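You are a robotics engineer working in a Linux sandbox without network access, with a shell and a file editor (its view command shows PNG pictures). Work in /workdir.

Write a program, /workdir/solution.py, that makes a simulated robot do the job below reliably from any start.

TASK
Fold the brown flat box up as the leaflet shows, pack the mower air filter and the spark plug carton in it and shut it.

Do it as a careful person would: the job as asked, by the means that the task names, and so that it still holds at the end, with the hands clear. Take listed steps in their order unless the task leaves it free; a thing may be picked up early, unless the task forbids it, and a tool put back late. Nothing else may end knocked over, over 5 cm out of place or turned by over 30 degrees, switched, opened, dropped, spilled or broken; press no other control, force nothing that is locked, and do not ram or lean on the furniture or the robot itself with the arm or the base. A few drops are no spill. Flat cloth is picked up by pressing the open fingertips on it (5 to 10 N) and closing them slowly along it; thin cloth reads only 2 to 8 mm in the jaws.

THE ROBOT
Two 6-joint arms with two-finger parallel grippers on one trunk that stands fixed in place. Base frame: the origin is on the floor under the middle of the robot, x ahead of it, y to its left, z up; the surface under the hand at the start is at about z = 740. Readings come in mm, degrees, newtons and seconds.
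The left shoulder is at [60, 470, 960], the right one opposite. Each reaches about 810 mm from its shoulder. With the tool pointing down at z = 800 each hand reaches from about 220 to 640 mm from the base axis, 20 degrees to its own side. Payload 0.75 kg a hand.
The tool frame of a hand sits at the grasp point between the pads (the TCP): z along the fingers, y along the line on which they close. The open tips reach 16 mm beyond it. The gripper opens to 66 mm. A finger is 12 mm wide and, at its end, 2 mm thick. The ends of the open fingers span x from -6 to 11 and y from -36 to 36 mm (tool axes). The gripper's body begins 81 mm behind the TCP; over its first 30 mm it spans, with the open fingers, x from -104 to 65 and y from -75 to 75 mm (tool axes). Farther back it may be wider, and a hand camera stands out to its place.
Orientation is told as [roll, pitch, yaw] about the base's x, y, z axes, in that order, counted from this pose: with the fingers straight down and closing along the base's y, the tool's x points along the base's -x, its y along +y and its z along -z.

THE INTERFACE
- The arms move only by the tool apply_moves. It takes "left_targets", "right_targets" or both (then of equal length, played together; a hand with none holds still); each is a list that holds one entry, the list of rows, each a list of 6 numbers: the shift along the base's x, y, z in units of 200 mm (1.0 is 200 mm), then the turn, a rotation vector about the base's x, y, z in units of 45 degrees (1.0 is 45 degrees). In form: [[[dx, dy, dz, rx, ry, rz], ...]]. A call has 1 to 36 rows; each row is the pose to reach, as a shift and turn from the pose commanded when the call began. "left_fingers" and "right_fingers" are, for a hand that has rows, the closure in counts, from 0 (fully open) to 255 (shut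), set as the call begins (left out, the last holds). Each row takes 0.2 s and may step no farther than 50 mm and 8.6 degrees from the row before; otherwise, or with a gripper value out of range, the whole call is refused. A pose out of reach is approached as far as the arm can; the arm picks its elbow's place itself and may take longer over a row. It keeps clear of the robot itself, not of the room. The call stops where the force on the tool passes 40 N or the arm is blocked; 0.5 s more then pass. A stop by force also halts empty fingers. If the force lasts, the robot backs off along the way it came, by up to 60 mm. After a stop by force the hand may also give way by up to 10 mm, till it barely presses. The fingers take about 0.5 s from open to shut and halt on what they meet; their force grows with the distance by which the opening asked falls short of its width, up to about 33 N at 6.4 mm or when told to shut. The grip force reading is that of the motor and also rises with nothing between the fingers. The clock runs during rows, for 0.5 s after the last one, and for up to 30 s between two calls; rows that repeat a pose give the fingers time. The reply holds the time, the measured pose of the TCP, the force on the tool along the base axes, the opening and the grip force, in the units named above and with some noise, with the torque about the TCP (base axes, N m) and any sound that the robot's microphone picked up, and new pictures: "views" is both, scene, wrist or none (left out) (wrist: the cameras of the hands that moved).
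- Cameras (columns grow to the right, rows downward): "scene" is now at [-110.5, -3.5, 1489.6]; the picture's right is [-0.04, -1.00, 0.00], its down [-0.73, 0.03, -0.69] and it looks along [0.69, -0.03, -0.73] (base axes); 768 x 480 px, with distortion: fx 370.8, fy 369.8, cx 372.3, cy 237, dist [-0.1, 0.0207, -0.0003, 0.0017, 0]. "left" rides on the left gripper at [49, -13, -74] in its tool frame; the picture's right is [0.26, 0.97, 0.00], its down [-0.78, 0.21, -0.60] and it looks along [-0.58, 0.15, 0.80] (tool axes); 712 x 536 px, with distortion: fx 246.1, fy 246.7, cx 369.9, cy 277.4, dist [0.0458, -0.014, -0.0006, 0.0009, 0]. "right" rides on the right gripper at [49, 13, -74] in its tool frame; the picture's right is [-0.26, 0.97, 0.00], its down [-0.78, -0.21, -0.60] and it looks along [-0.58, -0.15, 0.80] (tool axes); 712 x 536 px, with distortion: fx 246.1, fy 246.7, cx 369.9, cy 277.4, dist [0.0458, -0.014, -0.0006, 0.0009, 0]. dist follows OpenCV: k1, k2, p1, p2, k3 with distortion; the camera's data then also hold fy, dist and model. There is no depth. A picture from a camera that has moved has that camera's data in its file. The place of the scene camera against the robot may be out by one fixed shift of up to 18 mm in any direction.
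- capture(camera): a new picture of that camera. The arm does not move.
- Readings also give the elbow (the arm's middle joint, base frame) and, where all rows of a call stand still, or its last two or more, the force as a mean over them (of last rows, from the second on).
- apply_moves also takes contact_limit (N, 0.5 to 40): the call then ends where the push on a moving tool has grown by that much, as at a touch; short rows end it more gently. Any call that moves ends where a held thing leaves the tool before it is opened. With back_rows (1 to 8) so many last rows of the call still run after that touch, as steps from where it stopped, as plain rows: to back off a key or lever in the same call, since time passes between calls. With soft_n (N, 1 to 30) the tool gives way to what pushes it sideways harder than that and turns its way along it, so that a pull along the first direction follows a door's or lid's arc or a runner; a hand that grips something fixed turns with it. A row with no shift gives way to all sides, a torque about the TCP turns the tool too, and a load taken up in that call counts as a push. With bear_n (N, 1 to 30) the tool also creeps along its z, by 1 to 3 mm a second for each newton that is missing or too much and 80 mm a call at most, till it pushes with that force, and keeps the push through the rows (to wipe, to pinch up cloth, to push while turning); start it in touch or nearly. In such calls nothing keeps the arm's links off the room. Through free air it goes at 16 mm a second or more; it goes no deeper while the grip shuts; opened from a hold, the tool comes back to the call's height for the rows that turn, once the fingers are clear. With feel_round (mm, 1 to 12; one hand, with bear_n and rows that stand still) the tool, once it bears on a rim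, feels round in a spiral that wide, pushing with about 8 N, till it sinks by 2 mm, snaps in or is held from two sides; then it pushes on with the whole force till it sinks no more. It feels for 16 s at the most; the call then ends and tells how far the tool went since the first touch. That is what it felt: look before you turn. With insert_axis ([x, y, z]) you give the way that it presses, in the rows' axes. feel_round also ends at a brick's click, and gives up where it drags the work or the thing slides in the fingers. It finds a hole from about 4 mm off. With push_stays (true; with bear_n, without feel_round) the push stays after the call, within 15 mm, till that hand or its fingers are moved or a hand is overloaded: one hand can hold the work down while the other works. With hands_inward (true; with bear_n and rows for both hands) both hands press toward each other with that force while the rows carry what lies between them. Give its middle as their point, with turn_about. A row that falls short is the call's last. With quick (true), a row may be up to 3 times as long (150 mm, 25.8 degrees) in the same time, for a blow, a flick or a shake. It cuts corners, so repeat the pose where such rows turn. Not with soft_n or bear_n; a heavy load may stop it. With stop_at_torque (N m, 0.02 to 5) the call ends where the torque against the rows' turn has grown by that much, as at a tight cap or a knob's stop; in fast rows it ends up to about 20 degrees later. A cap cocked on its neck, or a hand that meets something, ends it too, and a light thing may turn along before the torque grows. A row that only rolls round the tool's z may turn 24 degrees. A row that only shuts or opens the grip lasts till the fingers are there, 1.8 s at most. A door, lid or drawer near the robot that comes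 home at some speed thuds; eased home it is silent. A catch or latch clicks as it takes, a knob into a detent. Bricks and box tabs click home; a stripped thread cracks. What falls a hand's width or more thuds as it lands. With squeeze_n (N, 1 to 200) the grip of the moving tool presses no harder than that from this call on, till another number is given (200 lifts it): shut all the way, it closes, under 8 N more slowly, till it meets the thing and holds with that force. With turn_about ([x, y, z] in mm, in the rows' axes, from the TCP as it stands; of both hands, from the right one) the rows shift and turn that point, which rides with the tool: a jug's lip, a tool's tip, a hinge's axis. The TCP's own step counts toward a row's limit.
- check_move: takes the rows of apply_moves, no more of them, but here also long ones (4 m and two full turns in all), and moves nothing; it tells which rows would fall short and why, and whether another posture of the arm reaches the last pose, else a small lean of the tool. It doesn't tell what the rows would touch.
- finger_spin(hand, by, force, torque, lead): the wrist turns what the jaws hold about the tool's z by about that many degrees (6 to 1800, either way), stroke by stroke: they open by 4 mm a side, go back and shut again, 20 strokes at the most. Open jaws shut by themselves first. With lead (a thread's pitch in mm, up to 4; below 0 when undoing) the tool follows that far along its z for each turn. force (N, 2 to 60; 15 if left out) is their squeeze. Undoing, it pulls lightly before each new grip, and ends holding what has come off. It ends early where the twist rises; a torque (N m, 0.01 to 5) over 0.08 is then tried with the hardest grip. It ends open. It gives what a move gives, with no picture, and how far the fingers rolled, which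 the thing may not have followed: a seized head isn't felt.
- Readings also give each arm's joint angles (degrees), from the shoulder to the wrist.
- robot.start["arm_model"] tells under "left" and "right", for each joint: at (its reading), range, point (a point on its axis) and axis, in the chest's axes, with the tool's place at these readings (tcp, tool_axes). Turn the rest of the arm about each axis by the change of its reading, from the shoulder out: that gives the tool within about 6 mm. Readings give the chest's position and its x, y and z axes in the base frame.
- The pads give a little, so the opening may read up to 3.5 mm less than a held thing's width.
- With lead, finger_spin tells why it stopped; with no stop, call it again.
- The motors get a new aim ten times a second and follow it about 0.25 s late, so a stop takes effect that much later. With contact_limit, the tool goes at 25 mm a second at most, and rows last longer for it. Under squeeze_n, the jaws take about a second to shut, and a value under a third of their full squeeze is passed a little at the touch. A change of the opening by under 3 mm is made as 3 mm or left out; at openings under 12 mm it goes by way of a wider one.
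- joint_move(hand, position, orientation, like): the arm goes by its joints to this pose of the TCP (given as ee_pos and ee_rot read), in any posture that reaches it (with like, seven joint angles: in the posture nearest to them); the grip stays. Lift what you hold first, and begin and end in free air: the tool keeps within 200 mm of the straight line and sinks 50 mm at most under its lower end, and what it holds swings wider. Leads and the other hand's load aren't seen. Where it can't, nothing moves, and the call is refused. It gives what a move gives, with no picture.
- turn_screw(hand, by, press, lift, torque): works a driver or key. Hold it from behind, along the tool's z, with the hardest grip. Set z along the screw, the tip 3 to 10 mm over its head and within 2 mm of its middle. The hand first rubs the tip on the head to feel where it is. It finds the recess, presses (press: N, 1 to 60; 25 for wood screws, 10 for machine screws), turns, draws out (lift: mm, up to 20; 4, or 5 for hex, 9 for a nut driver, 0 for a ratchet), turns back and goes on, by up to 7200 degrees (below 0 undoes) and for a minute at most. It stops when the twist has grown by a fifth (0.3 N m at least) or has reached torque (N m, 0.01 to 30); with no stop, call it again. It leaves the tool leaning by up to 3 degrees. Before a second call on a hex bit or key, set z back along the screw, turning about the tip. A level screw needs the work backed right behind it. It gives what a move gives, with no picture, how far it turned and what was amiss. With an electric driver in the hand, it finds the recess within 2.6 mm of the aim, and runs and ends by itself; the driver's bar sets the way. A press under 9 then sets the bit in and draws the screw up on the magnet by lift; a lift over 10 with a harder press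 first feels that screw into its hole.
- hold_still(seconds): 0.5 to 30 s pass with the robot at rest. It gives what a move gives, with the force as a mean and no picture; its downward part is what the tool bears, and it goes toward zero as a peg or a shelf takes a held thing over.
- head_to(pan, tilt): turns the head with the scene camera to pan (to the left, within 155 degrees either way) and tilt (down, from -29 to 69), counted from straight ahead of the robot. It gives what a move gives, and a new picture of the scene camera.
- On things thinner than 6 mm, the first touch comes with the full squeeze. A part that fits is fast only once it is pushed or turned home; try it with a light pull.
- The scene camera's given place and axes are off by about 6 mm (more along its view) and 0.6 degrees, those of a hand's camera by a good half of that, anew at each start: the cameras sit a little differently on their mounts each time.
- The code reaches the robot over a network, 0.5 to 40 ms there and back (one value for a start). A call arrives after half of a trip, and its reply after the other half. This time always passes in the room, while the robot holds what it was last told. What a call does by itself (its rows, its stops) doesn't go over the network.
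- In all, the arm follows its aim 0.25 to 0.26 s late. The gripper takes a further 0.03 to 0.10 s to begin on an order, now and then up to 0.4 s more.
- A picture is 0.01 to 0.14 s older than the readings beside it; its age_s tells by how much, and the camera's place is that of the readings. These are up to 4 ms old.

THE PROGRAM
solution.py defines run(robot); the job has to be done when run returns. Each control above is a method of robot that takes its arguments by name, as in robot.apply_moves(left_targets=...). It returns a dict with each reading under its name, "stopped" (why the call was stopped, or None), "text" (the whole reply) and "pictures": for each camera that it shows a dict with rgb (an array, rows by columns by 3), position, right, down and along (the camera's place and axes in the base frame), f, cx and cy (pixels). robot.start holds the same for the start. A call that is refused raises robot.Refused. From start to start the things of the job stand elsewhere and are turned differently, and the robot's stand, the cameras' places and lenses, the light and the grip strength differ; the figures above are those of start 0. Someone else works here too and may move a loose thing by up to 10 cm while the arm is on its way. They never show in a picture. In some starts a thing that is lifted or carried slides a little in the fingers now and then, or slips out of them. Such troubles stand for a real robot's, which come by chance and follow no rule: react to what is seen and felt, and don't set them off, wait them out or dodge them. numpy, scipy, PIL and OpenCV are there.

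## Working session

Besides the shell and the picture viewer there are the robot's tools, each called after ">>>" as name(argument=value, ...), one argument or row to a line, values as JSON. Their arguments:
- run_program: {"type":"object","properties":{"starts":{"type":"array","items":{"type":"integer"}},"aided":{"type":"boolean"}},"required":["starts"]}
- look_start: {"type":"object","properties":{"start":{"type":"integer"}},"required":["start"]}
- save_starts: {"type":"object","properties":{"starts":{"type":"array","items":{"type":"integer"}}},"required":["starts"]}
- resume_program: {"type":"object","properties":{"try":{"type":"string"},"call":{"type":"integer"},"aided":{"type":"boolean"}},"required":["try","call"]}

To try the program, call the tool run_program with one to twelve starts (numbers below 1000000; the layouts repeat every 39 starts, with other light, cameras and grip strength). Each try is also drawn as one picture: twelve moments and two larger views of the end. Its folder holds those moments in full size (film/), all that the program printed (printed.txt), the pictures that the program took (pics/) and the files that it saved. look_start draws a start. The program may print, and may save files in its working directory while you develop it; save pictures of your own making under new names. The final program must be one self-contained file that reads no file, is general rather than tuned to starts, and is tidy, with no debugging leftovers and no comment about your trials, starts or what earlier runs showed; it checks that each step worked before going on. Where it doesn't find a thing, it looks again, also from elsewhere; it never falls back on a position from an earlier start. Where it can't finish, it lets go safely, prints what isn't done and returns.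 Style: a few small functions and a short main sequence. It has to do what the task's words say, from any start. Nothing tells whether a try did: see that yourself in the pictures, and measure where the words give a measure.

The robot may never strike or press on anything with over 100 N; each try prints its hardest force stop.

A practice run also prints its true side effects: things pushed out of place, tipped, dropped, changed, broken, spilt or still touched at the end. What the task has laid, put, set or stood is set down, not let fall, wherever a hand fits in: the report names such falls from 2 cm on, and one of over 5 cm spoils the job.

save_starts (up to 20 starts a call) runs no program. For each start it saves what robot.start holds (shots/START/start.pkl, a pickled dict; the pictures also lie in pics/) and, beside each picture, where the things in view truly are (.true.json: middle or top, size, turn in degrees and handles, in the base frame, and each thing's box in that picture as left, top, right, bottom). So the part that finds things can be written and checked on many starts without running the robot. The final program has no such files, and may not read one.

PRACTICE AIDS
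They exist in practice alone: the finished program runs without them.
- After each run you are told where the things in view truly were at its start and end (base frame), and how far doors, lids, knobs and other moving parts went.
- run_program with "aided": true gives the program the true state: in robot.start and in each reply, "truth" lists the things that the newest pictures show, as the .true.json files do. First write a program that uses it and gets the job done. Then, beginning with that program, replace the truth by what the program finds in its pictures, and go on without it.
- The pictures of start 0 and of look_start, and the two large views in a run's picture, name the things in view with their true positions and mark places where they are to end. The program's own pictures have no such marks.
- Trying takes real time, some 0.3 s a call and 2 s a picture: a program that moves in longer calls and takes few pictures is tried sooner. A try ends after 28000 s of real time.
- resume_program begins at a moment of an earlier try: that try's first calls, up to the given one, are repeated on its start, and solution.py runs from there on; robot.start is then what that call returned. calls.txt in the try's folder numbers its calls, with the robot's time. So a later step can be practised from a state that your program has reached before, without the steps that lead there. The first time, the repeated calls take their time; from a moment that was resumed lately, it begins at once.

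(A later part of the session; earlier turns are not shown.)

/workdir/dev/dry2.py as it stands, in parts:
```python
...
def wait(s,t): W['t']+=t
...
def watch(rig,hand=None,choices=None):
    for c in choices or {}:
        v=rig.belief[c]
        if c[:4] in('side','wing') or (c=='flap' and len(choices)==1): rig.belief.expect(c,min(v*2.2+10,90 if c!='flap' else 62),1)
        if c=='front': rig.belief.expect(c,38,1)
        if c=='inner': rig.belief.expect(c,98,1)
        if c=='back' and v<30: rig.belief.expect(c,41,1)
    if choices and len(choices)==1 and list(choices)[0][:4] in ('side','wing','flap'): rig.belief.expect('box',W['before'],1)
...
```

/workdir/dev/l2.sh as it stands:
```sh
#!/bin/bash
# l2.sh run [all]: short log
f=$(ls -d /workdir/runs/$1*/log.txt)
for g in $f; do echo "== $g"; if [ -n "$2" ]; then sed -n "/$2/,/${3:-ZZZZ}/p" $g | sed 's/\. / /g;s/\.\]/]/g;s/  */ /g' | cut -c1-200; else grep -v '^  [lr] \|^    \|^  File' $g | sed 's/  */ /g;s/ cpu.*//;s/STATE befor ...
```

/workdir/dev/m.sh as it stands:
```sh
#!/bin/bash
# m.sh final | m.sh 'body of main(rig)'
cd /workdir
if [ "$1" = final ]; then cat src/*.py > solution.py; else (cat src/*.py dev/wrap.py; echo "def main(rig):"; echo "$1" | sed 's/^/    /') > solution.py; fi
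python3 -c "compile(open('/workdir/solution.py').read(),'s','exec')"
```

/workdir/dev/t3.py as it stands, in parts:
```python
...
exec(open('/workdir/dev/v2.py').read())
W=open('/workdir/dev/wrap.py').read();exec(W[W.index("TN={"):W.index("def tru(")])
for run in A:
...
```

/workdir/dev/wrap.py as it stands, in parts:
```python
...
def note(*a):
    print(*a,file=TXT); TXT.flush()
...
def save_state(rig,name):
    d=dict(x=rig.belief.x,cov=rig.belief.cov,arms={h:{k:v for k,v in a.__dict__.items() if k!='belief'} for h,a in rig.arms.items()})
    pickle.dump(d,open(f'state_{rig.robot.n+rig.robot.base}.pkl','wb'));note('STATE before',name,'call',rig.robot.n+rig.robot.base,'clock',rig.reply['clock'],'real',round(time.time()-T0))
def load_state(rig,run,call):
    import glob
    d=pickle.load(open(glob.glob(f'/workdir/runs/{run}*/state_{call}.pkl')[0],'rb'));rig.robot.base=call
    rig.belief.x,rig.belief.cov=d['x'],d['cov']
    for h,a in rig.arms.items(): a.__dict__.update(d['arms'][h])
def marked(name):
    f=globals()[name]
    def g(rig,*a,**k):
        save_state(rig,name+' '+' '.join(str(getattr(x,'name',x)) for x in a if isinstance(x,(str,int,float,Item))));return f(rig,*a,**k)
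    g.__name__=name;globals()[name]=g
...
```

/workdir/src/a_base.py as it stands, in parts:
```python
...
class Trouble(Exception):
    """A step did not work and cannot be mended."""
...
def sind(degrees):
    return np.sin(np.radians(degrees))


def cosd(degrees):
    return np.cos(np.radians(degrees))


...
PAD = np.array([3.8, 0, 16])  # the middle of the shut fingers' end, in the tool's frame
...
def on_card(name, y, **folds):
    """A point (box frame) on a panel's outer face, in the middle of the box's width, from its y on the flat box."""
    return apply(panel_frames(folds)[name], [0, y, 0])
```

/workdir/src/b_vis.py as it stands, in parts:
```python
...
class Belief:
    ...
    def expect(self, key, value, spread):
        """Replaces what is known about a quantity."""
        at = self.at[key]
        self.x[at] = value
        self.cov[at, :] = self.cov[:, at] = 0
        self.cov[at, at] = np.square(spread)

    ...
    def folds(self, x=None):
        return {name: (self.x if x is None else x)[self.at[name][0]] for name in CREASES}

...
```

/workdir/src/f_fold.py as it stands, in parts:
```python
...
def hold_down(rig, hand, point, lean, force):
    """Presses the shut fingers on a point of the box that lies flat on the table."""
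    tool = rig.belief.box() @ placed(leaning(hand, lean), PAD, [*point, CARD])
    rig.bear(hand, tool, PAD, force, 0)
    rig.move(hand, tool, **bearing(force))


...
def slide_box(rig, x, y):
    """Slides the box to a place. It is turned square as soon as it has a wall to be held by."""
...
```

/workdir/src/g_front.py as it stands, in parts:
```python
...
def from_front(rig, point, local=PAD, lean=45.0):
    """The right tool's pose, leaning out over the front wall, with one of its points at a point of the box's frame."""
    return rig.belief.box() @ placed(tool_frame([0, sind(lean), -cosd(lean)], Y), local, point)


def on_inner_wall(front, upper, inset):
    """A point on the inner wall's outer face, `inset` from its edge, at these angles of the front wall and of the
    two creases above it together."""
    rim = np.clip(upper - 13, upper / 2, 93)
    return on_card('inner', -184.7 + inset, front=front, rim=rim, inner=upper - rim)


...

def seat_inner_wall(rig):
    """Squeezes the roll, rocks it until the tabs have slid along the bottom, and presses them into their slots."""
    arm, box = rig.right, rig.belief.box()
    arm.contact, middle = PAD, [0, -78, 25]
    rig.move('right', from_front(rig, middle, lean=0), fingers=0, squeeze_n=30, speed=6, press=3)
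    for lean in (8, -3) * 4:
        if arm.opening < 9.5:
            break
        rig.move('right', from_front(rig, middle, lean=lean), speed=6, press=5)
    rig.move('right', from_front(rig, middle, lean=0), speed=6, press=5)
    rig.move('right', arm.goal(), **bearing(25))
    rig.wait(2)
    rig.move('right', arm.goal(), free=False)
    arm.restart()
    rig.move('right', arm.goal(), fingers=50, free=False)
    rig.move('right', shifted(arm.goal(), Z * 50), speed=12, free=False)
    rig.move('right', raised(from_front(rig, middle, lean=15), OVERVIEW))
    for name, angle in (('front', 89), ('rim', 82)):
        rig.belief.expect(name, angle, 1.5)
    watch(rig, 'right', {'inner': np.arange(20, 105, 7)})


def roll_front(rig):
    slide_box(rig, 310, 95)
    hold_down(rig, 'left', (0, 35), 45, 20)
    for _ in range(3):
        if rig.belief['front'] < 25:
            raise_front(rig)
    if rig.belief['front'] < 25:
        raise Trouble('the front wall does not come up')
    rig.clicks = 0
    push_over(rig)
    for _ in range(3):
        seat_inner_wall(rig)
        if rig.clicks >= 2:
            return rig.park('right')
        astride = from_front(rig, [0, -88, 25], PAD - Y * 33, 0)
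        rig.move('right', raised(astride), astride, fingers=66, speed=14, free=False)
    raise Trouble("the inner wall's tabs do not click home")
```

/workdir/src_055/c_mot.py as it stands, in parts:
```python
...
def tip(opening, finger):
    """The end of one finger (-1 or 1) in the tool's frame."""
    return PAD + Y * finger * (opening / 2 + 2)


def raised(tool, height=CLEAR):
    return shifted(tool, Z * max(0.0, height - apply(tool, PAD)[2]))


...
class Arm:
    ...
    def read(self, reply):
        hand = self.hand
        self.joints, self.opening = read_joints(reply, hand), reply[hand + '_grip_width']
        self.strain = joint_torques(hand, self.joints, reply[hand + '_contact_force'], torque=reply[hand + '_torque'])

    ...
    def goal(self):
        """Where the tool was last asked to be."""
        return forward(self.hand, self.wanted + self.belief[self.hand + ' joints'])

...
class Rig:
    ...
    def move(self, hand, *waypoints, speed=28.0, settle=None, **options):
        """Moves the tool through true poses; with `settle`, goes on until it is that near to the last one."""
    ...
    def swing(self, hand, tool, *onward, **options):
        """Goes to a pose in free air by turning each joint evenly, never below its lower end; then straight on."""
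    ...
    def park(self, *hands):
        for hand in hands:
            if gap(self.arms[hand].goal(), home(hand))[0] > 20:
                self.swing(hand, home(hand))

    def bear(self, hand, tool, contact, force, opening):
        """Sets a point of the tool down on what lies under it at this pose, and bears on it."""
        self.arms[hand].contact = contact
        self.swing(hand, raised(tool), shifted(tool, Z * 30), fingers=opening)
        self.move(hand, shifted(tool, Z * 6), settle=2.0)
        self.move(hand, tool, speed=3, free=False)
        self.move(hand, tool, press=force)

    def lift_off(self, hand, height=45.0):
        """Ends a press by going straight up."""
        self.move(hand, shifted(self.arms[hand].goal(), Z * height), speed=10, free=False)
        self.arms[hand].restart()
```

```bash
cd /workdir && dev/l2.sh 057_start6 'before roll_front' | head -70; ls runs/057_start6 runs/057_start6/film; cat dev/dbg2.py | head -60
```

```text
== /workdir/runs/057_start6/log.txt
STATE before roll_front call 332 clock 692.0 real 720
STATE before slide_box 310 95 call 332 clock 692.0 real 720
 l [84 23 59] [111 23 56] e [ 0 0 -2] P 0 F [ 1 -1 2] w 26.9 t 697 
 l [82 15 32] [108 15 29] e [ 0 -0 0] P 0 F [2 0 3] w 26.9 t 699 
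 l [94 14 29] [96 14 29] e [ 0 -1 -2] P 0 F [ 1 -1 4] w 2.1 t 700 B[367, 200, 742]-1
 l [ 41 -93 30] [ 43 -93 30] e [-0 0 -0] P 0 F [-5 6 4] w 1.9 t 704 B[312, 91, 742]1 front=0.1
 l [82 15 32] [106 15 29] e [-1 -0 -0] P 0 F [-4 4 0] w 23.9 t 705 
 l [ 87 26 110] [111 26 107] e [-0 -1 -2] P 0 F [ 1 -1 -5] w 23.9 t 707 
 l [ 87 27 170] [111 27 168] e [-1 0 -1] P 0 F [ 0 0 -3] w 23.9 t 709 
LOOK [40, 41] ok 238/0 170/0 [310.1 94.6 0 ] | TRUE B[312, 91, 742]1 cpu 0.2
 l [ 2 34 35] e [ 2 -1 2] P 0 F [-4 2 3] w 0.0 t 713 
 l [ 0 35 8] e [ 0 0 -1] P 0 F [-1 2 3] w 0.0 t 716 
 l [ 1 34 5] e [ 1 -1 2] P 0 F [-4 5 7] w 0.0 t 717 B[313, 90, 741]1
 l [ 2 33 5] e [ 1 -2 2] P 20 F [ 1 -2 17] w 0.0 t 719 B[314, 89, 741]1
 l [ 2 33 4] e [ 1 -2 1] P 20 F [-2 5 26] w 0.0 t 720 
STATE before raise_front call 348 clock 719.6 real 746
 r [ -5 -205 27] [ -3 -156 72] e [-4 -8 -5] P 0 F [2 0 2] w 65.9 t 724 
 r [ -0 -196 7] [ 0 -150 54] e [-0 -0 -0] P 0 F [-3 -2 3] w 65.9 t 726 
 r [ 0 -197 2] [ 1 -150 48] e [ 1 -1 0] P 0 F [-4 -3 4] w 65.9 t 728 
 r [ 1 -196 1] [ 1 -150 48] e [ 1 -0 -0] P 3 F [-3 -2 4] w 65.5 t 729 
 r [ 4 -190 1] [ 4 -143 47] e [ 4 -10 -1] P 3 F [ -9 -25 18] w 65.9 t 730 
 r [ 3 -87 87] [ 3 -40 133] e [ 3 -2 -2] P 0 F [-4 -5 1] w 65.9 t 735 B[314, 90, 741]1
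 r [ 2 -189 76] [ 1 -143 123] e [1 0 1] P 0 F [ 4 4 -4] w 65.9 t 743 
LOOK [42, 43] ok 204/11 237/24 [314.6 89.8 0.4] front=-2 rim=6 | TRUE B[314, 90, 741]1 cpu 1.2
STATE before raise_front call 359 clock 743.4 real 773
 r [ 0 -196 32] [ 0 -150 78] e [ 0 -0 0] P 0 F [-0 -1 2] w 65.9 t 747 
 r [ -0 -196 7] [ -0 -150 54] e [-0 -1 -0] P 0 F [-3 -3 3] w 65.9 t 748 
 r [ 1 -196 1] [ 1 -149 48] e [ 1 0 -0] P 0 F [-4 -4 4] w 65.9 t 750 
 r [ 1 -196 1] [ 1 -149 48] e [ 1 0 -0] P 3 F [-2 -2 4] w 65.7 t 751 
 r [ 4 -185 1] [ 4 -138 47] e [ 4 -5 -0] P 3 F [ -3 -11 8] w 65.7 t 752 
 r [ 5 -87 89] [ 5 -40 135] e [ 5 -2 0] P 0 F [-3 -6 3] w 65.9 t 757 front=53.0 rim=52.4 inner=14.1
 r [ 2 -191 76] [ 1 -144 122] e [ 1 -1 1] P 0 F [ 3 5 -3] w 65.9 t 765 front=28.0 rim=28.4 inner=3.2
LOOK [44, 45] ok 195/44 238/46 [314.3 92.2 0.4] front=29 | TRUE B[314, 90, 741]1 !!rim=28 cpu 1.1
STATE before push_over call 369 clock 765.2 real 800
 r [ 1 -196 20] [ 1 -149 66] e [ 1 -0 0] P 0 F [-3 -4 3] w 65.7 t 769 front=32.4 rim=29.1
 r [ 3 -120 47] [ 3 -73 93] e [ 3 -3 -1] P 0 F [-4 -8 3] w 65.9 t 772 front=48.0 rim=34.7
 r [ 3 -111 49] [ 3 -60 92] e [ 3 -3 3] P 4 F [ -8 -15 14] w 65.7 t 774 front=57.8 rim=35.7
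 r [ 3 -108 50] [ 3 -52 85] e [ 3 -5 8] P 8 F [-10 -19 23] w 65.9 t 775 front=59.5 rim=45.8
 r [ 1 -117 24] [ 1 -55 46] e [ 1 -12 -14] P 11 F [-4 -9 1] w 65.9 t 777 front=43.1 rim=28.7
 r [ 1 -120 25] [ 2 -54 33] e [ 1 -11 -13] P 12 F [-5 -9 1] w 65.9 t 778 rim=30.2
 r [ 5 -97 23] [ 5 -56 27] e [ 5 -13 -13] P 12 F [ -6 -13 1] w 41.6 t 780 front=70.2 rim=28.7
 r [ 5 -97 17] [ 5 -60 20] e [ 5 -13 -12] P 12 F [ -5 -11 3] w 37.0 t 781 front=71.1
 l [-5 37 44] e [-1 -0 -4] P 0 F [ 3 -2 -5] w 0.0 t 784 B[312, 120, 742]1 front=41.8
 l [ -3 38 115] e [1 1 5] P 0 F [ 1 -1 -4] w 0.0 t 786 B[312, 122, 742]1
 l [ 24 307 243] e [ 0 -1 -1] P 0 F [ 1 -1 -3] w 0.0 t 791 B[312, 124, 742]1 front=40.7
 r [ 5 -92 19] [ 5 -60 18] e [ 5 -8 -7] P 9 F [ -6 -11 2] w 31.7 t 792 B[312, 132, 742]2 rim=29.3
 r [ 6 -86 19] [ 6 -63 19] e [ 5 -2 -0] P 4 F [ 4 11 -0] w 22.1 t 794 B[312, 129, 742]2 front=39.3 rim=36.8 inner=6.4
STATE before seat_inner_wall call 382 clock 793.8 real 834
 r [ 5 -79 33] [ 5 -72 33] e [5 2 8] P 3 F [ 5 10 2] w 6.5 t 795 B[313, 115, 741]1 front=65.9 rim=29.1 inner=3.4
 r [ 5 -80 33] [ 5 -74 33] e [5 1 9] P 5 F [0 2 3] w 6.3 t 796 B[313, 113, 742]1
 r [ 6 -80 32] [ 6 -73 32] e [6 1 7] P 25 F [-6 -8 27] w 6.5 t 798 front=66.9
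 r [ 7 -78 33] [ 7 -72 33] e [6 3 8] P 0 F [-5 -5 5] w 6.1 t 802 B[313, 113, 741]1 front=68.4
 r [ 7 -102 30] [ 7 -52 31] e [ 0 -1 -2] P 0 F [-0 -0 0] w 49.8 t 804 B[314, 122, 742]2 front=39.7
 r [ 5 -104 75] [ 5 -54 74] e [-1 -3 -8] P 0 F [ 1 1 -4] w 49.8 t 806 B[314, 126, 743]2t1 front=38.4 back=0.7
 r [ -2 -106 153] [ -2 -57 165] e [ -2 -3 -11] P 0 F [ 4 9 -0] w 49.8 t 808 B[313, 128, 742]1 front=35.9
LOOK [46, 47] BAD 193/43 136/61 [313.1 125 2 ] front=89 rim=82 inner=90 | TRUE B[313, 128, 742]1 !!inner=3 !!rim=29 !!front=36 cpu 0.9
LOOK [46, 47] ok 224/32 156/37 [311.6 131.4 0.9] inner=64 | TRUE B[313, 128, 742]1 !!inner=3 !!rim=29 !!front=36 cpu 0.9
Traceback (most recent call last):
 File "solution.py", line 1576, in run
 try: main(rig);note('DONE');print('done')
 ~~~~^^^^^
 File "solution.py", line 1581, in main
 steps(rig,survey)
 ~~~~~^^^^^^^^^^^^
 File "solution.py", line 1572, in steps
 for step in STEPS[STEPS.index(first):None if last is None else STEPS.index(last)+1]: step(rig)
 ~~~~^^^^^
 File "solution.py", line 1554, in g
 save_state(rig,name+' '+' '.join(str(getattr(x,'name',x)) for x in a if isinstance(x,(str,int,float,Item))));return f(rig,*a,**k)
runs/057_start6:
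calls.txt
film
film.png
log.pkl
log.txt
pics
printed.txt
solution.py
state_0.pkl
state_105.pkl
state_126.pkl
state_148.pkl
state_158.pkl
state_171.pkl
state_184.pkl
state_201.pkl
state_219.pkl
state_237.pkl
state_259.pkl
state_276.pkl
state_29.pkl
state_291.pkl
state_309.pkl
state_31.pkl
state_320.pkl
state_332.pkl
state_348.pkl
state_359.pkl
state_369.pkl
state_382.pkl
state_392.pkl
state_42.pkl
state_52.pkl
state_65.pkl
state_83.pkl

runs/057_start6/film:
00_0s.png
01_52s.png
02_86s.png
03_148s.png
04_212s.png
05_308s.png
06_399s.png
07_464s.png
08_546s.png
09_679s.png
10_765s.png
11_810s.png
import sys,pickle,os,json,glob,time
for f in os.environ.get('PARTS','a_base b_vis c_mot d_cal e_items').split(): exec(open(f'/workdir/src/{f}.py').read())
np.set_printoptions(precision=1,suppress=True,linewidth=200)
def overlay(view,camera,folds,scale=1):
    im=cv2.resize(np.clip(view.rgb[...,::-1],0,255).astype(np.uint8),None,fx=scale,fy=scale,interpolation=cv2.INTER_CUBIC)
    if camera is None: return im
    e=visible_edges(view,camera,folds);sc=support(view,e)[:,0]
    for p,s in zip(e.pixels,sc): cv2.circle(im,tuple(int(v) for v in ((p+0.5)*scale-0.5)*16),16,(0,0,255) if s<0 else (0,200,0) if s>.4 else (255,0,255),-1,cv2.LINE_AA,4)
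    return im
def sheet(ims,cols=2,name='/workdir/tmp/v.png',sc=1):
    h=max(i.shape[0] for i in ims);w=max(i.shape[1] for i in ims)
    ims=[cv2.copyMakeBorder(i,0,h-i.shape[0],0,w-i.shape[1],0) for i in ims]
    while len(ims)%cols: ims.append(ims[0]*0)
    a=np.vstack([np.hstack(ims[i:i+cols]) for i in range(0,len(ims),cols)])
    cv2.imwrite(name,cv2.resize(a,None,fx=sc,fy=sc,interpolation=cv2.INTER_AREA))
```

```bash
cd /workdir
python3 - <<'E'
import re
s=open('dev/wrap.py').read()
s=s.replace("def marked(name):","""def auto(rig):
    import glob
    best=min(((sum(np.abs(d['arms'][h]['joints']-a.joints).sum() for h,a in rig.arms.items()),-int(f.split('state_')[1][:-4]) if abs(d.get('clock',1e9)-rig.reply['clock'])<.2 else 0,f) for f in sorted(glob.glob('/workdir/runs/*/state_*.pkl')) if f.split('/')[3]>='057' and 'x' in (d:=pickle.load(open(f,'rb')))))
    note('RESUME',best);load_state(rig,best[2].split('/')[3],int(best[2].split('state_')[1][:-4]))
def marked(name):""")
s=s.replace("d=dict(x=rig.belief.x,","d=dict(clock=rig.reply['clock'],x=rig.belief.x,")
open('dev/wrap.py','w').write(s)
E
cat > tmp/g.py <<'E'
for f in 'a_base b_vis c_mot d_cal e_items f_fold g_front'.split(): exec(open(f'/workdir/src/{f}.py').read())
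np.set_printoptions(precision=1,suppress=True)
for front,up,lean in [(15,40,55),(30,40,55),(50,40,55),(70,40,55),(88,40,55),(88,60,45),(88,80,28),(88,100,12),(90,110,5),(90,125,0),(90,140,0),(90,160,0)]:
    p=on_inner_wall(front,up,16)[1:]
    print(front,up,p,np.hypot(p[0]+81.5,p[1]-1.5).round(),p-46*np.array([cosd(lean),sind(lean)]))
E
python3 tmp/g.py; grep -n "def \|^for\|^if" dev/dry2.py | head -30
```

```text
15 40 [-153.1   43.6] 83.0 [-179.5    5.9]
30 40 [-139.8   60.7] 83.0 [-166.2   23. ]
50 40 [-116.    77.1] 83.0 [-142.4   39.4]
70 40 [-88.1  84.3] 83.0 [-114.5   46.6]
88 40 [-62.2  82.3] 83.0 [-88.6  44.6]
88 60 [-52.6  73.2] 77.0 [-85.1  40.7]
88 80 [-46.6  61.3] 69.0 [-87.3  39.7]
88 100 [-45.1  48.2] 59.0 [-90.1  38.6]
90 110 [-44.7  40.8] 54.0 [-90.5  36.8]
90 125 [-48.1  33.4] 46.0 [-94.1  33.4]
90 140 [-53.4  27.1] 38.0 [-99.4  27.1]
90 160 [-62.6  21.2] 27.0 [-108.6   21.2]
8:    def __init__(s,n): s.start=pickle.load(open(f'/workdir/shots/{n}/start.pkl','rb'))
9:def where(): return '>'.join(f.name for f in traceback.extract_stack()[1:-2] if f.name not in('move','swing','<module>','play'))
10:def play(self,hand,course,fingers=None,free=True,press=0,**o):
20:def wait(s,t): W['t']+=t
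22:def watch(rig,hand=None,choices=None):
31:def pinch(rig,name,along,width,wanted,place):
33:def fit_item(v,c,item): return W[item.name]
35:def drag_nearer(rig,item,place):
37:def carry(rig,item,place,target):
40:for n in map(int,sys.argv[1:] or range(39)):
```

```bash
cd /workdir && cp -r src src_057 && python3 - <<'E'
s=open('src/g_front.py').read()
a=s.index('def on_inner_wall');b=s.index('def seat_inner_wall')
s=s[:a]+'''def on_inner_wall(front, roll, inset=17.0):
    """A point on the inner wall's outer face, `inset` from its edge, at these angles of the front wall and of the
    two creases above it together."""
    rim = np.clip(roll - 13, roll / 2, 93)
    return on_card('inner', -184.7 + inset, front=front, rim=rim, inner=roll - rim)


def front_rise(rig):
    """The angle at which the inner wall's edge is seen to stand over the front wall's crease."""
    rig.swing('right', from_front(rig, [0, -170, 150], lean=20), fingers=66)
    watch(rig, 'right', {'front': np.arange(0, 91, 10), 'rim': np.arange(0, 91, 15)})
    _, y, z = on_card('inner', -184.7, **rig.belief.folds())
    return np.degrees(np.arctan2(z, -81.5 - y))


def raise_front(rig, bite):
    """The right hand's lower finger pushes `bite` mm into the inner wall's edge and lifts it by friction."""
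    def at(angle, inset):
        radius = 103.2 - inset
        return from_front(rig, [0, -81.5 - radius * cosd(angle), 0.5 + radius * sind(angle)], PAD - Y * 33, 15)

    rig.bear('right', at(0, -10), tip(66, -1), 5, 66)
    rig.move('right', at(0, bite), speed=4, press=5)
    rig.move('right', at(6, bite + 2), at(15, bite + 4), speed=4, free=False)
    rig.move('right', *[at(angle, bite + 4 + angle / 30) for angle in range(25, 100, 10)], speed=8, free=False)
    rig.wait(10)
    rig.move('right', at(75, 8), at(55, 8), at(45, -25), speed=15, free=False)


def push_over(rig, wide=46.0):
    """The upper finger pushes the front wall upright and the inner wall over the ears, while the lower one comes to
    back the front wall. The hand turns upright and shuts over the roll."""
    def at(point, lean=55, opening=wide):
        rig.right.contact = tip(opening, 1)
        return from_front(rig, point, PAD + Y * opening / 2, lean)

    rig.move('right', at([0, -185, 110]), at([0, -185, 46]), fingers=wide, speed=18, settle=2.0)
    rig.move('right', *[at(on_inner_wall(front, 40)) for front in (20, 35, 50, 65, 78, 88)], speed=8, free=False)
    for roll, lean, press in ((60, 45, 6), (80, 28, 10), (100, 10, 12)):
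        rig.move('right', at(on_inner_wall(88, roll), lean), speed=8, press=press)
    for roll, lean, press in ((110, 6, 12), (125, 4, 12), (140, 0, 9), (160, 0, 4)):
        point = on_inner_wall(90, roll, 15)
        opening = point[1] + 83.5
        rig.move('right', at(point, lean, opening), fingers=opening, squeeze_n=200, speed=6, press=press)
        if roll == 125:
            rig.lift_off('left')
            rig.move('left', raised(rig.left.goal()))
            rig.park('left')


'''+s[b:]
a=s.index("    for name, angle in (('front', 89)")
s=s[:a]+'''

def roll_front(rig):
    for _ in range(4):
        slide_box(rig, 310, 95)
        hold_down(rig, 'left', (0, 35), 45, 20)
        bites = [3, 6, 2, 5, 4]
        while front_rise(rig) < 35:
            if not bites:
                raise Trouble('the front wall does not come up')
            raise_front(rig, bites.pop())
        push_over(rig)
        seat_inner_wall(rig)
        if rig.clicks >= 2:
            for name, angle in (('front', 89), ('rim', 84), ('inner', 92)):
                rig.belief.expect(name, angle, 1.5)
            watch(rig, 'right')
            return rig.park('right')
        watch(rig, 'right', {'front': np.arange(30, 91, 10), 'rim': np.arange(10, 91, 20), 'inner': (0, 30, 60, 90)})
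        rig.park('right')
    raise Trouble("the inner wall's tabs do not click home")
'''
s=s.replace("def roll_front(rig):\n","def roll_front(rig):\n    rig.clicks = 0\n")
open('src/g_front.py','w').write(s)
E
sed -n 1,60p dev/dry2.py; dev/m.sh 'auto(rig);steps(rig,roll_front)'
```

```text
# kinematic dry run of src/*.py on all layouts (no pictures)
import sys,os,pickle,json,glob,traceback
exec(''.join(open(f).read() for f in sorted(glob.glob('/workdir/src/*.py'))))
np.set_printoptions(precision=0,suppress=True,linewidth=200)
W={};OUT=[]
class Fake:
    class Refused(Exception): pass
    def __init__(s,n): s.start=pickle.load(open(f'/workdir/shots/{n}/start.pkl','rb'))
def where(): return '>'.join(f.name for f in traceback.extract_stack()[1:-2] if f.name not in('move','swing','<module>','play'))
def play(self,hand,course,fingers=None,free=True,press=0,**o):
    a=self.arms[hand];a.wanted=a.joints=course[-1];W['t']+=0.2*len(course)+0.7
    P=np.array([apply(forward(hand,q+self.belief[hand+' joints']),np.vstack([HAND_CORNERS,PAD])) for q in course])
    m=min(apply(forward(hand,q),HAND_CORNERS)[:,0].min() for q in course)
    if m<186: OUT.append(f'trunk {m:.0f} {where()}')
    if P[:,:-1,2].min()<TABLE+12: OUT.append(f'low {P[:,:-1,2].min()-TABLE:.0f} {where()}')
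    if fingers is not None: a.opening=fingers or W.get('w',2)
    if press==25: self.clicks=2
    return True
Rig.play=play;Rig.view=lambda s,c:type('V',(),dict(name=c))();Belief.camera=lambda *a:None
def wait(s,t): W['t']+=t
Rig.wait=wait
def watch(rig,hand=None,choices=None):
    for c in choices or {}:
        v=rig.belief[c]
        if c[:4] in('side','wing') or (c=='flap' and len(choices)==1): rig.belief.expect(c,min(v*2.2+10,90 if c!='flap' else 62),1)
        if c=='front': rig.belief.expect(c,38,1)
        if c=='inner': rig.belief.expect(c,98,1)
        if c=='back' and v<30: rig.belief.expect(c,41,1)
    if choices and len(choices)==1 and list(choices)[0][:4] in ('side','wing','flap'): rig.belief.expect('box',W['before'],1)
_p=pinch
def pinch(rig,name,along,width,wanted,place):
    W['before']=np.r_[(place[:3,3]-(place@crease_frame(name))[:3,0]*14)[:2],rig.belief['box'][2]];_p(rig,name,along,width,wanted,place)
def fit_item(v,c,item): return W[item.name]
_c,_d=carry,drag_nearer
def drag_nearer(rig,item,place):
    _d(rig,item,place);W['dragged']=1;d=np.array([420,-230,TABLE])-place[:3,3];W[item.name]=shifted(place,d*130/max(130,np.linalg.norm(d)));OUT.append('drag')
def carry(rig,item,place,target):
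    W['w']=item.size[1]-1;W['dragged']=0;_c(rig,item,place,target);W['w']=2
    if not W['dragged']: W[item.name]=target;OUT.append(item.name[0]+str(target[:2,3]))
for n in map(int,sys.argv[1:] or range(39)):
    T={t['name']:t for t in json.load(open(f'/workdir/shots/{n}/pics/000_scene.true.json'))['things']}
    rig=Rig(Fake(n));W['t']=0;W['w']=2;OUT.clear();b=T['brown flat box'];rig.belief.expect('box',[*b['centre'][:2],b['yaw']],1)
    rng=np.random.default_rng(n+int(os.environ.get('R',0)))
    for h in SIDE: rig.belief.expect(h+' joints',rng.normal(size=6)*[1,1,1,2.5,2.5,2.5],1e-3)
    for it,k in zip(ITEMS,('mower air filter','spark plug carton')): W[it.name]=on_table(*T[k]['centre'][:2],T[k]['yaw'])
    try:
        rig.park(*SIDE)
        for h in SIDE:
            for ang in ((10, 0, 20), (45, 25, -50), (20, -25, 70), (35, 0, 0), (0, 15, -20)): rig.swing(h,survey_pose(rig,h,*ang))
            rig.park(h)
        for st in STEPS[1:]: st(rig)
    except Trouble as e: OUT.append('TROUBLE '+str(e)+' '+'>'.join(f.name for f in traceback.extract_tb(e.__traceback__)[1:-2]))
    O=[o for o in dict.fromkeys(OUT) if os.environ.get('V') or o[1]!='[']
    if O: print(n,round(W['t']),'; '.join(O))
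```

```bash
cd /workdir && python3 dev/dry2.py 0 4 6 19 7 2>&1 | tail; ls runs | tail -3
```

```text
6 1168 drag
19 1195 drag
056_start19
057_start19
057_start6
```

>>> resume_program(
  try="057_start19",
  call=392,
  aided=true,
)

```text
start 19: the program ran to its end; ended at 1344 s after 211 calls; force stops 1, the hardest at 40 N; side effects: none; picture: runs/058_start19/film.png
truly, at the start (base frame, mm): brown flat box middle [455.0, 212.0, 741.0], turned 11.0 degrees; mower air filter middle [493.0, -66.0, 750.0], turned 143.0 degrees; brown flat box inside top [455.0, 214.0, 743.0], turned 11.0 degrees; spark plug carton middle [347.0, -91.0, 751.0], turned -104.0 degrees; brown flat box back wall middle [434.0, 317.0, 741.0], turned to -0.0 degrees (shut 90.0, open 0.0); brown flat box left back ear middle [321.0, 293.0, 741.0], turned to 0.0 degrees (shut 90.0, open 0.0); brown flat box lid middle [414.0, 416.0, 741.0], turned to 0.0 degrees (shut 90.0, open 0.0); brown flat box left front ear middle [363.0, 84.0, 741.0], turned to -0.0 degrees (shut 90.0, open 0.0); brown flat box left lid wing middle [310.0, 398.0, 741.0], turned to 0.0 degrees (shut 90.0, open 0.0); brown flat box right back ear middle [548.0, 339.0, 741.0], turned to 0.0 degrees (shut 90.0, open 0.0); brown flat box left side middle [341.0, 189.0, 741.0], turned to 0.0 degrees (shut 90.0, open 0.0); brown flat box inner wall middle [488.0, 54.0, 741.0], turned to 0.0 degrees (shut 90.0, open 0.0); brown flat box right lid wing middle [517.0, 440.0, 741.0], turned to 0.0 degrees (shut 90.0, open 0.0); brown flat box wall top middle [482.0, 81.0, 741.0], turned to -0.0 degrees (shut 90.0, open 0.0); brown flat box front wall middle [476.0, 108.0, 741.0], turned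 to -0.0 degrees (shut 90.0, open 0.0); brown flat box right side middle [569.0, 236.0, 741.0], turned to 0.0 degrees (shut 90.0, open 0.0)
truly, at the end (base frame, mm): brown flat box middle [317.0, 165.0, 742.0], turned 0.0 degrees; mower air filter middle [485.0, -287.0, 750.0], turned 90.0 degrees; brown flat box inside top [317.0, 167.0, 743.0], turned 0.0 degrees; spark plug carton middle [306.0, -286.0, 751.0], turned 90.0 degrees; brown flat box lid middle [317.0, 372.0, 741.0], turned to 0.0 degrees (shut 90.0, open 0.0); brown flat box lid flap middle [318.0, 469.0, 742.0], turned to 0.4 degrees (shut 90.0, open 0.0); brown flat box right lid wing middle [423.0, 375.0, 742.0], turned to 0.2 degrees (shut 90.0, open 0.0); brown flat box right back ear middle [385.0, 244.0, 770.0], turned to 88.3 degrees (shut 90.0, open 0.0); brown flat box back wall middle [317.0, 271.0, 742.0], turned to -0.0 degrees (shut 90.0, open 0.0); brown flat box left lid wing middle [212.0, 376.0, 742.0], turned to 0.1 degrees (shut 90.0, open 0.0); brown flat box left back ear middle [250.0, 244.0, 769.0], turned to 89.9 degrees (shut 90.0, open 0.0); brown flat box right side middle [412.0, 165.0, 766.0], turned to 80.9 degrees (shut 90.0, open 0.0); brown flat box left side middle [223.0, 165.0, 766.0], turned to 83.7 degrees (shut 90.0, open 0.0); brown flat box inner wall middle [317.0, 70.0, 808.0], turned to 11.3 degrees (shut 90.0, open 0.0); brown flat box right front ear middle [383.0, 86.0, 770.0], turned to 87.8 degrees (shut 90.0, open 0.0); brown flat box left front ear middle [252.0, 86.0, 769.0], turned to 88.5 degrees (shut 90.0, open 0.0)
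truly, parts that move: brown flat box back wall turns from 90 (shut) to 0 (open) degrees: -0 at the start, -1.3 to 0.3 on the way, -0 at the end; brown flat box left back ear turns from 90 (shut) to 0 (open) degrees: 0 at the start, -16 to 153.6 on the way, 89.9 at the end; brown flat box lid turns from 90 (shut) to 0 (open) degrees: 0 at the start, -0.4 to 0.2 on the way, 0 at the end; brown flat box left front ear turns from 90 (shut) to 0 (open) degrees: -0 at the start, -16 to 150.7 on the way, 88.5 at the end; brown flat box left lid wing turns from 90 (shut) to 0 (open) degrees: 0 at the start, 0 to 0.1 on the way, 0.1 at the end; brown flat box right back ear turns from 90 (shut) to 0 (open) degrees: 0 at the start, -4.7 to 149.8 on the way, 88.3 at the end; brown flat box left side turns from 90 (shut) to 0 (open) degrees: 0 at the start, 0 to 141.9 on the way, 83.7 at the end; brown flat box inner wall turns from 90 (shut) to 0 (open) degrees: 0 at the start, -0.1 to 27.4 on the way, 11.3 at the end
FAILED Trouble("the inner wall's tabs do not click home")
```

```bash
cd /workdir && ls runs | tail -3 && dev/l2.sh 058_start19 'before roll_front' | head -75
```

```text
057_start19
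057_start6
058_start19
== /workdir/runs/058_start19/log.txt
STATE before roll_front call 392 clock 785.8 real 0
STATE before slide_box 310 95 call 392 clock 785.8 real 0
 l [88 24 60] [114 24 56] e [ 0 1 -1] P 0 F [ 1 -1 3] w 26.7 t 791 B[375, 202, 742]-2 F[485, -287, 750]90 C[306, -286, 751]90 side+=78.4 front ear+=89.0 back ear+=89.4 side-=82.6 front ear-=89.5 back 
 l [84 16 32] [110 16 28] e [ 1 1 -0] P 0 F [1 0 3] w 26.7 t 793 
 l [94 15 29] [96 15 29] e [-1 -0 -1] P 0 F [-5 2 4] w 2.1 t 794 B[374, 203, 741]-2 side+=79.7
 l [ 36 -91 30] [ 38 -91 29] e [-1 1 -1] P 0 F [-5 5 3] w 1.8 t 797 B[314, 97, 742]-1 side+=80.4
 l [85 15 32] [109 15 28] e [ 1 -0 -1] P 0 F [-6 5 2] w 23.8 t 798 
 l [ 91 27 109] [114 27 106] e [-0 0 -3] P 0 F [-1 -1 -4] w 23.8 t 800 
 l [ 92 28 172] [115 28 168] e [ 0 1 -0] P 0 F [-0 -1 -4] w 23.8 t 802 
LOOK [0, 1] ok 270/0 173/0 [309.8 96.7 -0.5] side+=81 front ear+=90 back ear+=90 side-=83 front ear-=90 back ear-=90 | TRUE B[314, 97, 742]-1 cpu 0.3
 l [ 2 35 34] e [ 2 -0 1] P 0 F [-3 2 4] w 0.0 t 806 
 l [ 0 36 10] e [0 1 1] P 0 F [-3 2 4] w 0.0 t 808 
 l [ 2 32 7] e [ 2 -2 4] P 0 F [-3 3 8] w 0.0 t 809 B[315, 96, 741]-1
 l [ 3 32 7] e [ 3 -3 4] P 20 F [-0 -1 20] w 0.0 t 810 
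 l [ 3 32 7] e [ 3 -3 4] P 20 F [-2 0 22] w 0.0 t 812 
 r [ -1 -206 134] [ 0 -143 154] e [-0 -4 -6] P 0 F [-3 -5 0] w 65.9 t 815 
LOOK [2, 3] ok 248/0 190/0 [309.2 95.6 -0.5] front=0 rim=2 | TRUE B[315, 96, 741]-1 cpu 5.6
STATE before raise_front 4 call 409 clock 815.4 real 48
 r [ -0 -194 32] [ -0 -131 50] e [-0 0 2] P 0 F [2 1 4] w 65.9 t 824 
 r [ 1 -196 6] [ 1 -132 23] e [ 1 -1 -1] P 0 F [ 0 -0 2] w 65.9 t 825 
 r [ 1 -196 1] [ 1 -132 17] e [ 1 -1 -0] P 0 F [ 0 -2 7] w 65.9 t 826 
 r [ 1 -196 1] [ 1 -132 17] e [ 1 -1 -0] P 5 F [-1 -3 10] w 65.9 t 827 
 r [ 2 -187 1] [ 2 -123 17] e [ 2 -6 -0] P 5 F [ -4 -10 8] w 65.9 t 829 
 r [ -0 -182 21] [ 0 -118 36] e [ 0 -8 -5] P 0 F [-2 -9 -4] w 65.9 t 831 front=6.1 rim=5.4 inner=4.8
 r [ 1 -75 94] [ 1 -11 111] e [ 1 -1 2] P 0 F [ -5 -10 -0] w 65.9 t 836 front=0.1 rim=-0.2 inner=-0.1
 r [ 1 -171 93] [ 1 -107 111] e [1 1 2] P 0 F [ 4 8 -1] w 65.9 t 849 
 r [ -1 -202 140] [ -1 -140 163] e [-1 -1 2] P 0 F [ 5 6 -0] w 65.9 t 851 
LOOK [4, 5] ok 246/0 202/0 [309.9 95.9 -0.4] front=-1 rim=4 | TRUE B[315, 96, 741]-1 cpu 6.2
STATE before raise_front 5 call 421 clock 850.9 real 120
 r [ 0 -194 29] [ 1 -130 46] e [ 0 1 -1] P 0 F [1 2 3] w 65.9 t 860 
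 r [ -0 -196 6] [ -0 -132 23] e [-0 -1 -0] P 0 F [2 1 2] w 65.9 t 861 
 r [ -1 -197 1] [ -1 -133 17] e [-1 -2 -0] P 0 F [-0 -2 6] w 65.9 t 862 
 r [ -1 -197 0] [ -0 -133 17] e [-1 -2 -0] P 5 F [-1 -4 11] w 65.9 t 864 
 r [ 0 -187 1] [ 1 -123 17] e [ 1 -7 -0] P 5 F [ -3 -11 8] w 65.9 t 865 
 r [ 0 -174 25] [ -0 -111 42] e [ 0 -2 0] P 0 F [-1 -2 -3] w 65.9 t 868 B[315, 97, 741]-1 rim=0.7 inner=0.9
 r [ 0 -76 92] [ 0 -12 109] e [ 0 -2 1] P 0 F [-5 -9 -0] w 65.9 t 872 
 r [ 1 -171 92] [ 1 -107 110] e [1 1 1] P 0 F [ 6 7 -2] w 65.9 t 885 
 r [ -0 -201 140] [ 0 -139 163] e [ 0 -0 2] P 0 F [ 5 7 -1] w 65.9 t 887 
LOOK [6, 7] ok 246/2 206/0 [309.7 95.9 -0.4] front=-0 rim=4 | TRUE B[315, 97, 741]-1 cpu 5.1
STATE before raise_front 2 call 433 clock 887.1 real 185
 r [ -1 -196 30] [ -1 -132 47] e [-1 -1 -1] P 0 F [2 1 3] w 65.9 t 895 
 r [ -1 -196 6] [ -0 -132 23] e [-0 -1 -0] P 0 F [0 1 2] w 65.9 t 896 
 r [ -1 -196 1] [ -0 -132 17] e [-1 -1 -0] P 0 F [ 0 -1 7] w 65.9 t 897 
 r [ -1 -196 0] [ -0 -132 17] e [-1 -1 -0] P 5 F [-1 -2 12] w 65.9 t 898 
 r [ 1 -190 1] [ 1 -126 17] e [ 1 -7 -0] P 5 F [ -5 -11 10] w 65.9 t 900 
 r [ 0 -177 26] [ 0 -113 42] e [ 0 -1 -0] P 0 F [-1 -2 -4] w 65.9 t 902 
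 r [ 1 -75 95] [ 1 -11 112] e [ 1 -1 1] P 0 F [ -6 -11 0] w 65.9 t 907 
 r [ 2 -171 91] [ 2 -108 108] e [1 1 0] P 0 F [ 4 8 -1] w 65.9 t 920 
 r [ 1 -201 139] [ 1 -139 161] e [ 1 0 -0] P 0 F [ 4 7 -2] w 65.9 t 922 
LOOK [8, 9] ok 249/0 204/0 [309.7 95.9 -0.4] front=-0 rim=4 | TRUE B[315, 97, 741]-1 cpu 5.4
STATE before raise_front 6 call 445 clock 922.0 real 242
 r [ -0 -194 30] [ -1 -131 48] e [-0 0 -0] P 0 F [1 2 3] w 65.9 t 930 
 r [ -1 -195 6] [ -1 -132 23] e [-1 -0 -1] P 0 F [1 1 3] w 65.9 t 931 
 r [ -1 -196 1] [ -1 -132 18] e [-1 -1 0] P 0 F [-0 -1 5] w 65.9 t 933 
 r [ -1 -196 1] [ -1 -132 18] e [-1 -1 0] P 5 F [ 0 -2 9] w 65.9 t 934 
 r [ 1 -186 1] [ 1 -122 17] e [ 1 -7 -0] P 5 F [ -3 -10 8] w 65.9 t 936 
 r [ 0 -182 20] [ 1 -117 35] e [ 1 -9 -5] P 0 F [-2 -9 -4] w 65.9 t 938 front=6.5 rim=5.4 inner=4.7
 r [ 2 -77 93] [ 2 -14 109] e [ 2 -4 2] P 0 F [ -5 -12 0] w 65.9 t 942 front=86.8 rim=8.1 inner=6.6
 r [ 2 -172 92] [ 2 -109 110] e [ 2 -0 1] P 0 F [ 5 7 -2] w 65.9 t 956 front=50.0 rim=2.1 inner=1.4
 r [ -0 -202 140] [ -0 -140 162] e [-0 -1 1] P 0 F [ 5 6 -1] w 65.9 t 957 
LOOK [10, 11] ok 294/0 197/0 [309.6 96.2 -0.3] front=50 rim=3 | TRUE B[315, 97, 741]-1 cpu 5.5
STATE before push_over call 457 clock 957.4 real 307
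 r [ -0 -210 10] [ 0 -184 48] e [-0 1 1] P 0 F [-5 -2 4] w 45.6 t 966 
 r [ 3 -91 44] [ 3 -65 81] e [ 3 -2 -0] P 0 F [-5 -9 4] w 45.6 t 971 front=93.5 rim=14.7 inner=11.0 front ear+=111.1 side-=81.5 front ear-=119.6
 r [ 4 -88 42] [ 4 -56 75] e [ 3 -3 2] P 6 F [-1 -4 4] w 46.1 t 973 rim=31.4 inner=12.5 front ear+=112.5 side-=80.6 front ear-=117.4
 r [ 2 -92 39] [ 2 -52 61] e [ 2 -4 -1] P 10 F [-4 -7 8] w 46.1 t 975 rim=59.3 front ear+=110.0 front ear-=110.5
 r [ 3 -95 49] [ 3 -51 57] e [ 3 -4 8] P 12 F [ -7 -17 18] w 44.8 t 977 front=92.7 rim=62.4 inner=19.3 side+=83.0 front ear+=111.8 side-=82.9 front ear-=112.4
 r [ 4 -88 50] [ 3 -50 54] e [ 3 -5 14] P 12 F [-10 -26 24] w 37.7 t 978 front=91.9 rim=66.1 inner=22.2 side+=85.0 side-=85.0
STOP stopped in row 4 (right hand): the force on the tool passed its limit at 40 N (the readings are from after the stop); the commanded pose is now the me
 r [ 4 -88 51] [ 4 -48 54] e [0 0 0] P 0 F [3 6 5] w 39.5 t 980 B[315, 98, 741]0 front=91.3 rim=69.8 inner=20.0 side+=86.0 side-=86.0
 l [15 22 68] e [ 14 -13 20] P 0 F [ 4 -3 -5] w 0.0 t 982 front=90.4 rim=71.3 inner=18.5 front ear+=109.9 front ear-=107.8
 l [ 17 23 114] e [2 2 4] P 0 F [ 1 -1 -5] w 0.0 t 983 inner=17.9 front ear+=109.3 front ear-=106.1
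 l [ 28 308 245] e [3 4 1] P 0 F [ 1 -0 -4] w 0.0 t 989 inner=16.0 front ear+=107.9 front ear-=104.0
 r [ 5 -77 51] [ 5 -47 52] e [ 5 6 25] P 9 F [ -7 -17 21] w 30.4 t 991 B[317, 100, 741]-1 rim=68.1 inner=27.4 side+=86.8 front ear+=104.9 front ear-=100.0
```

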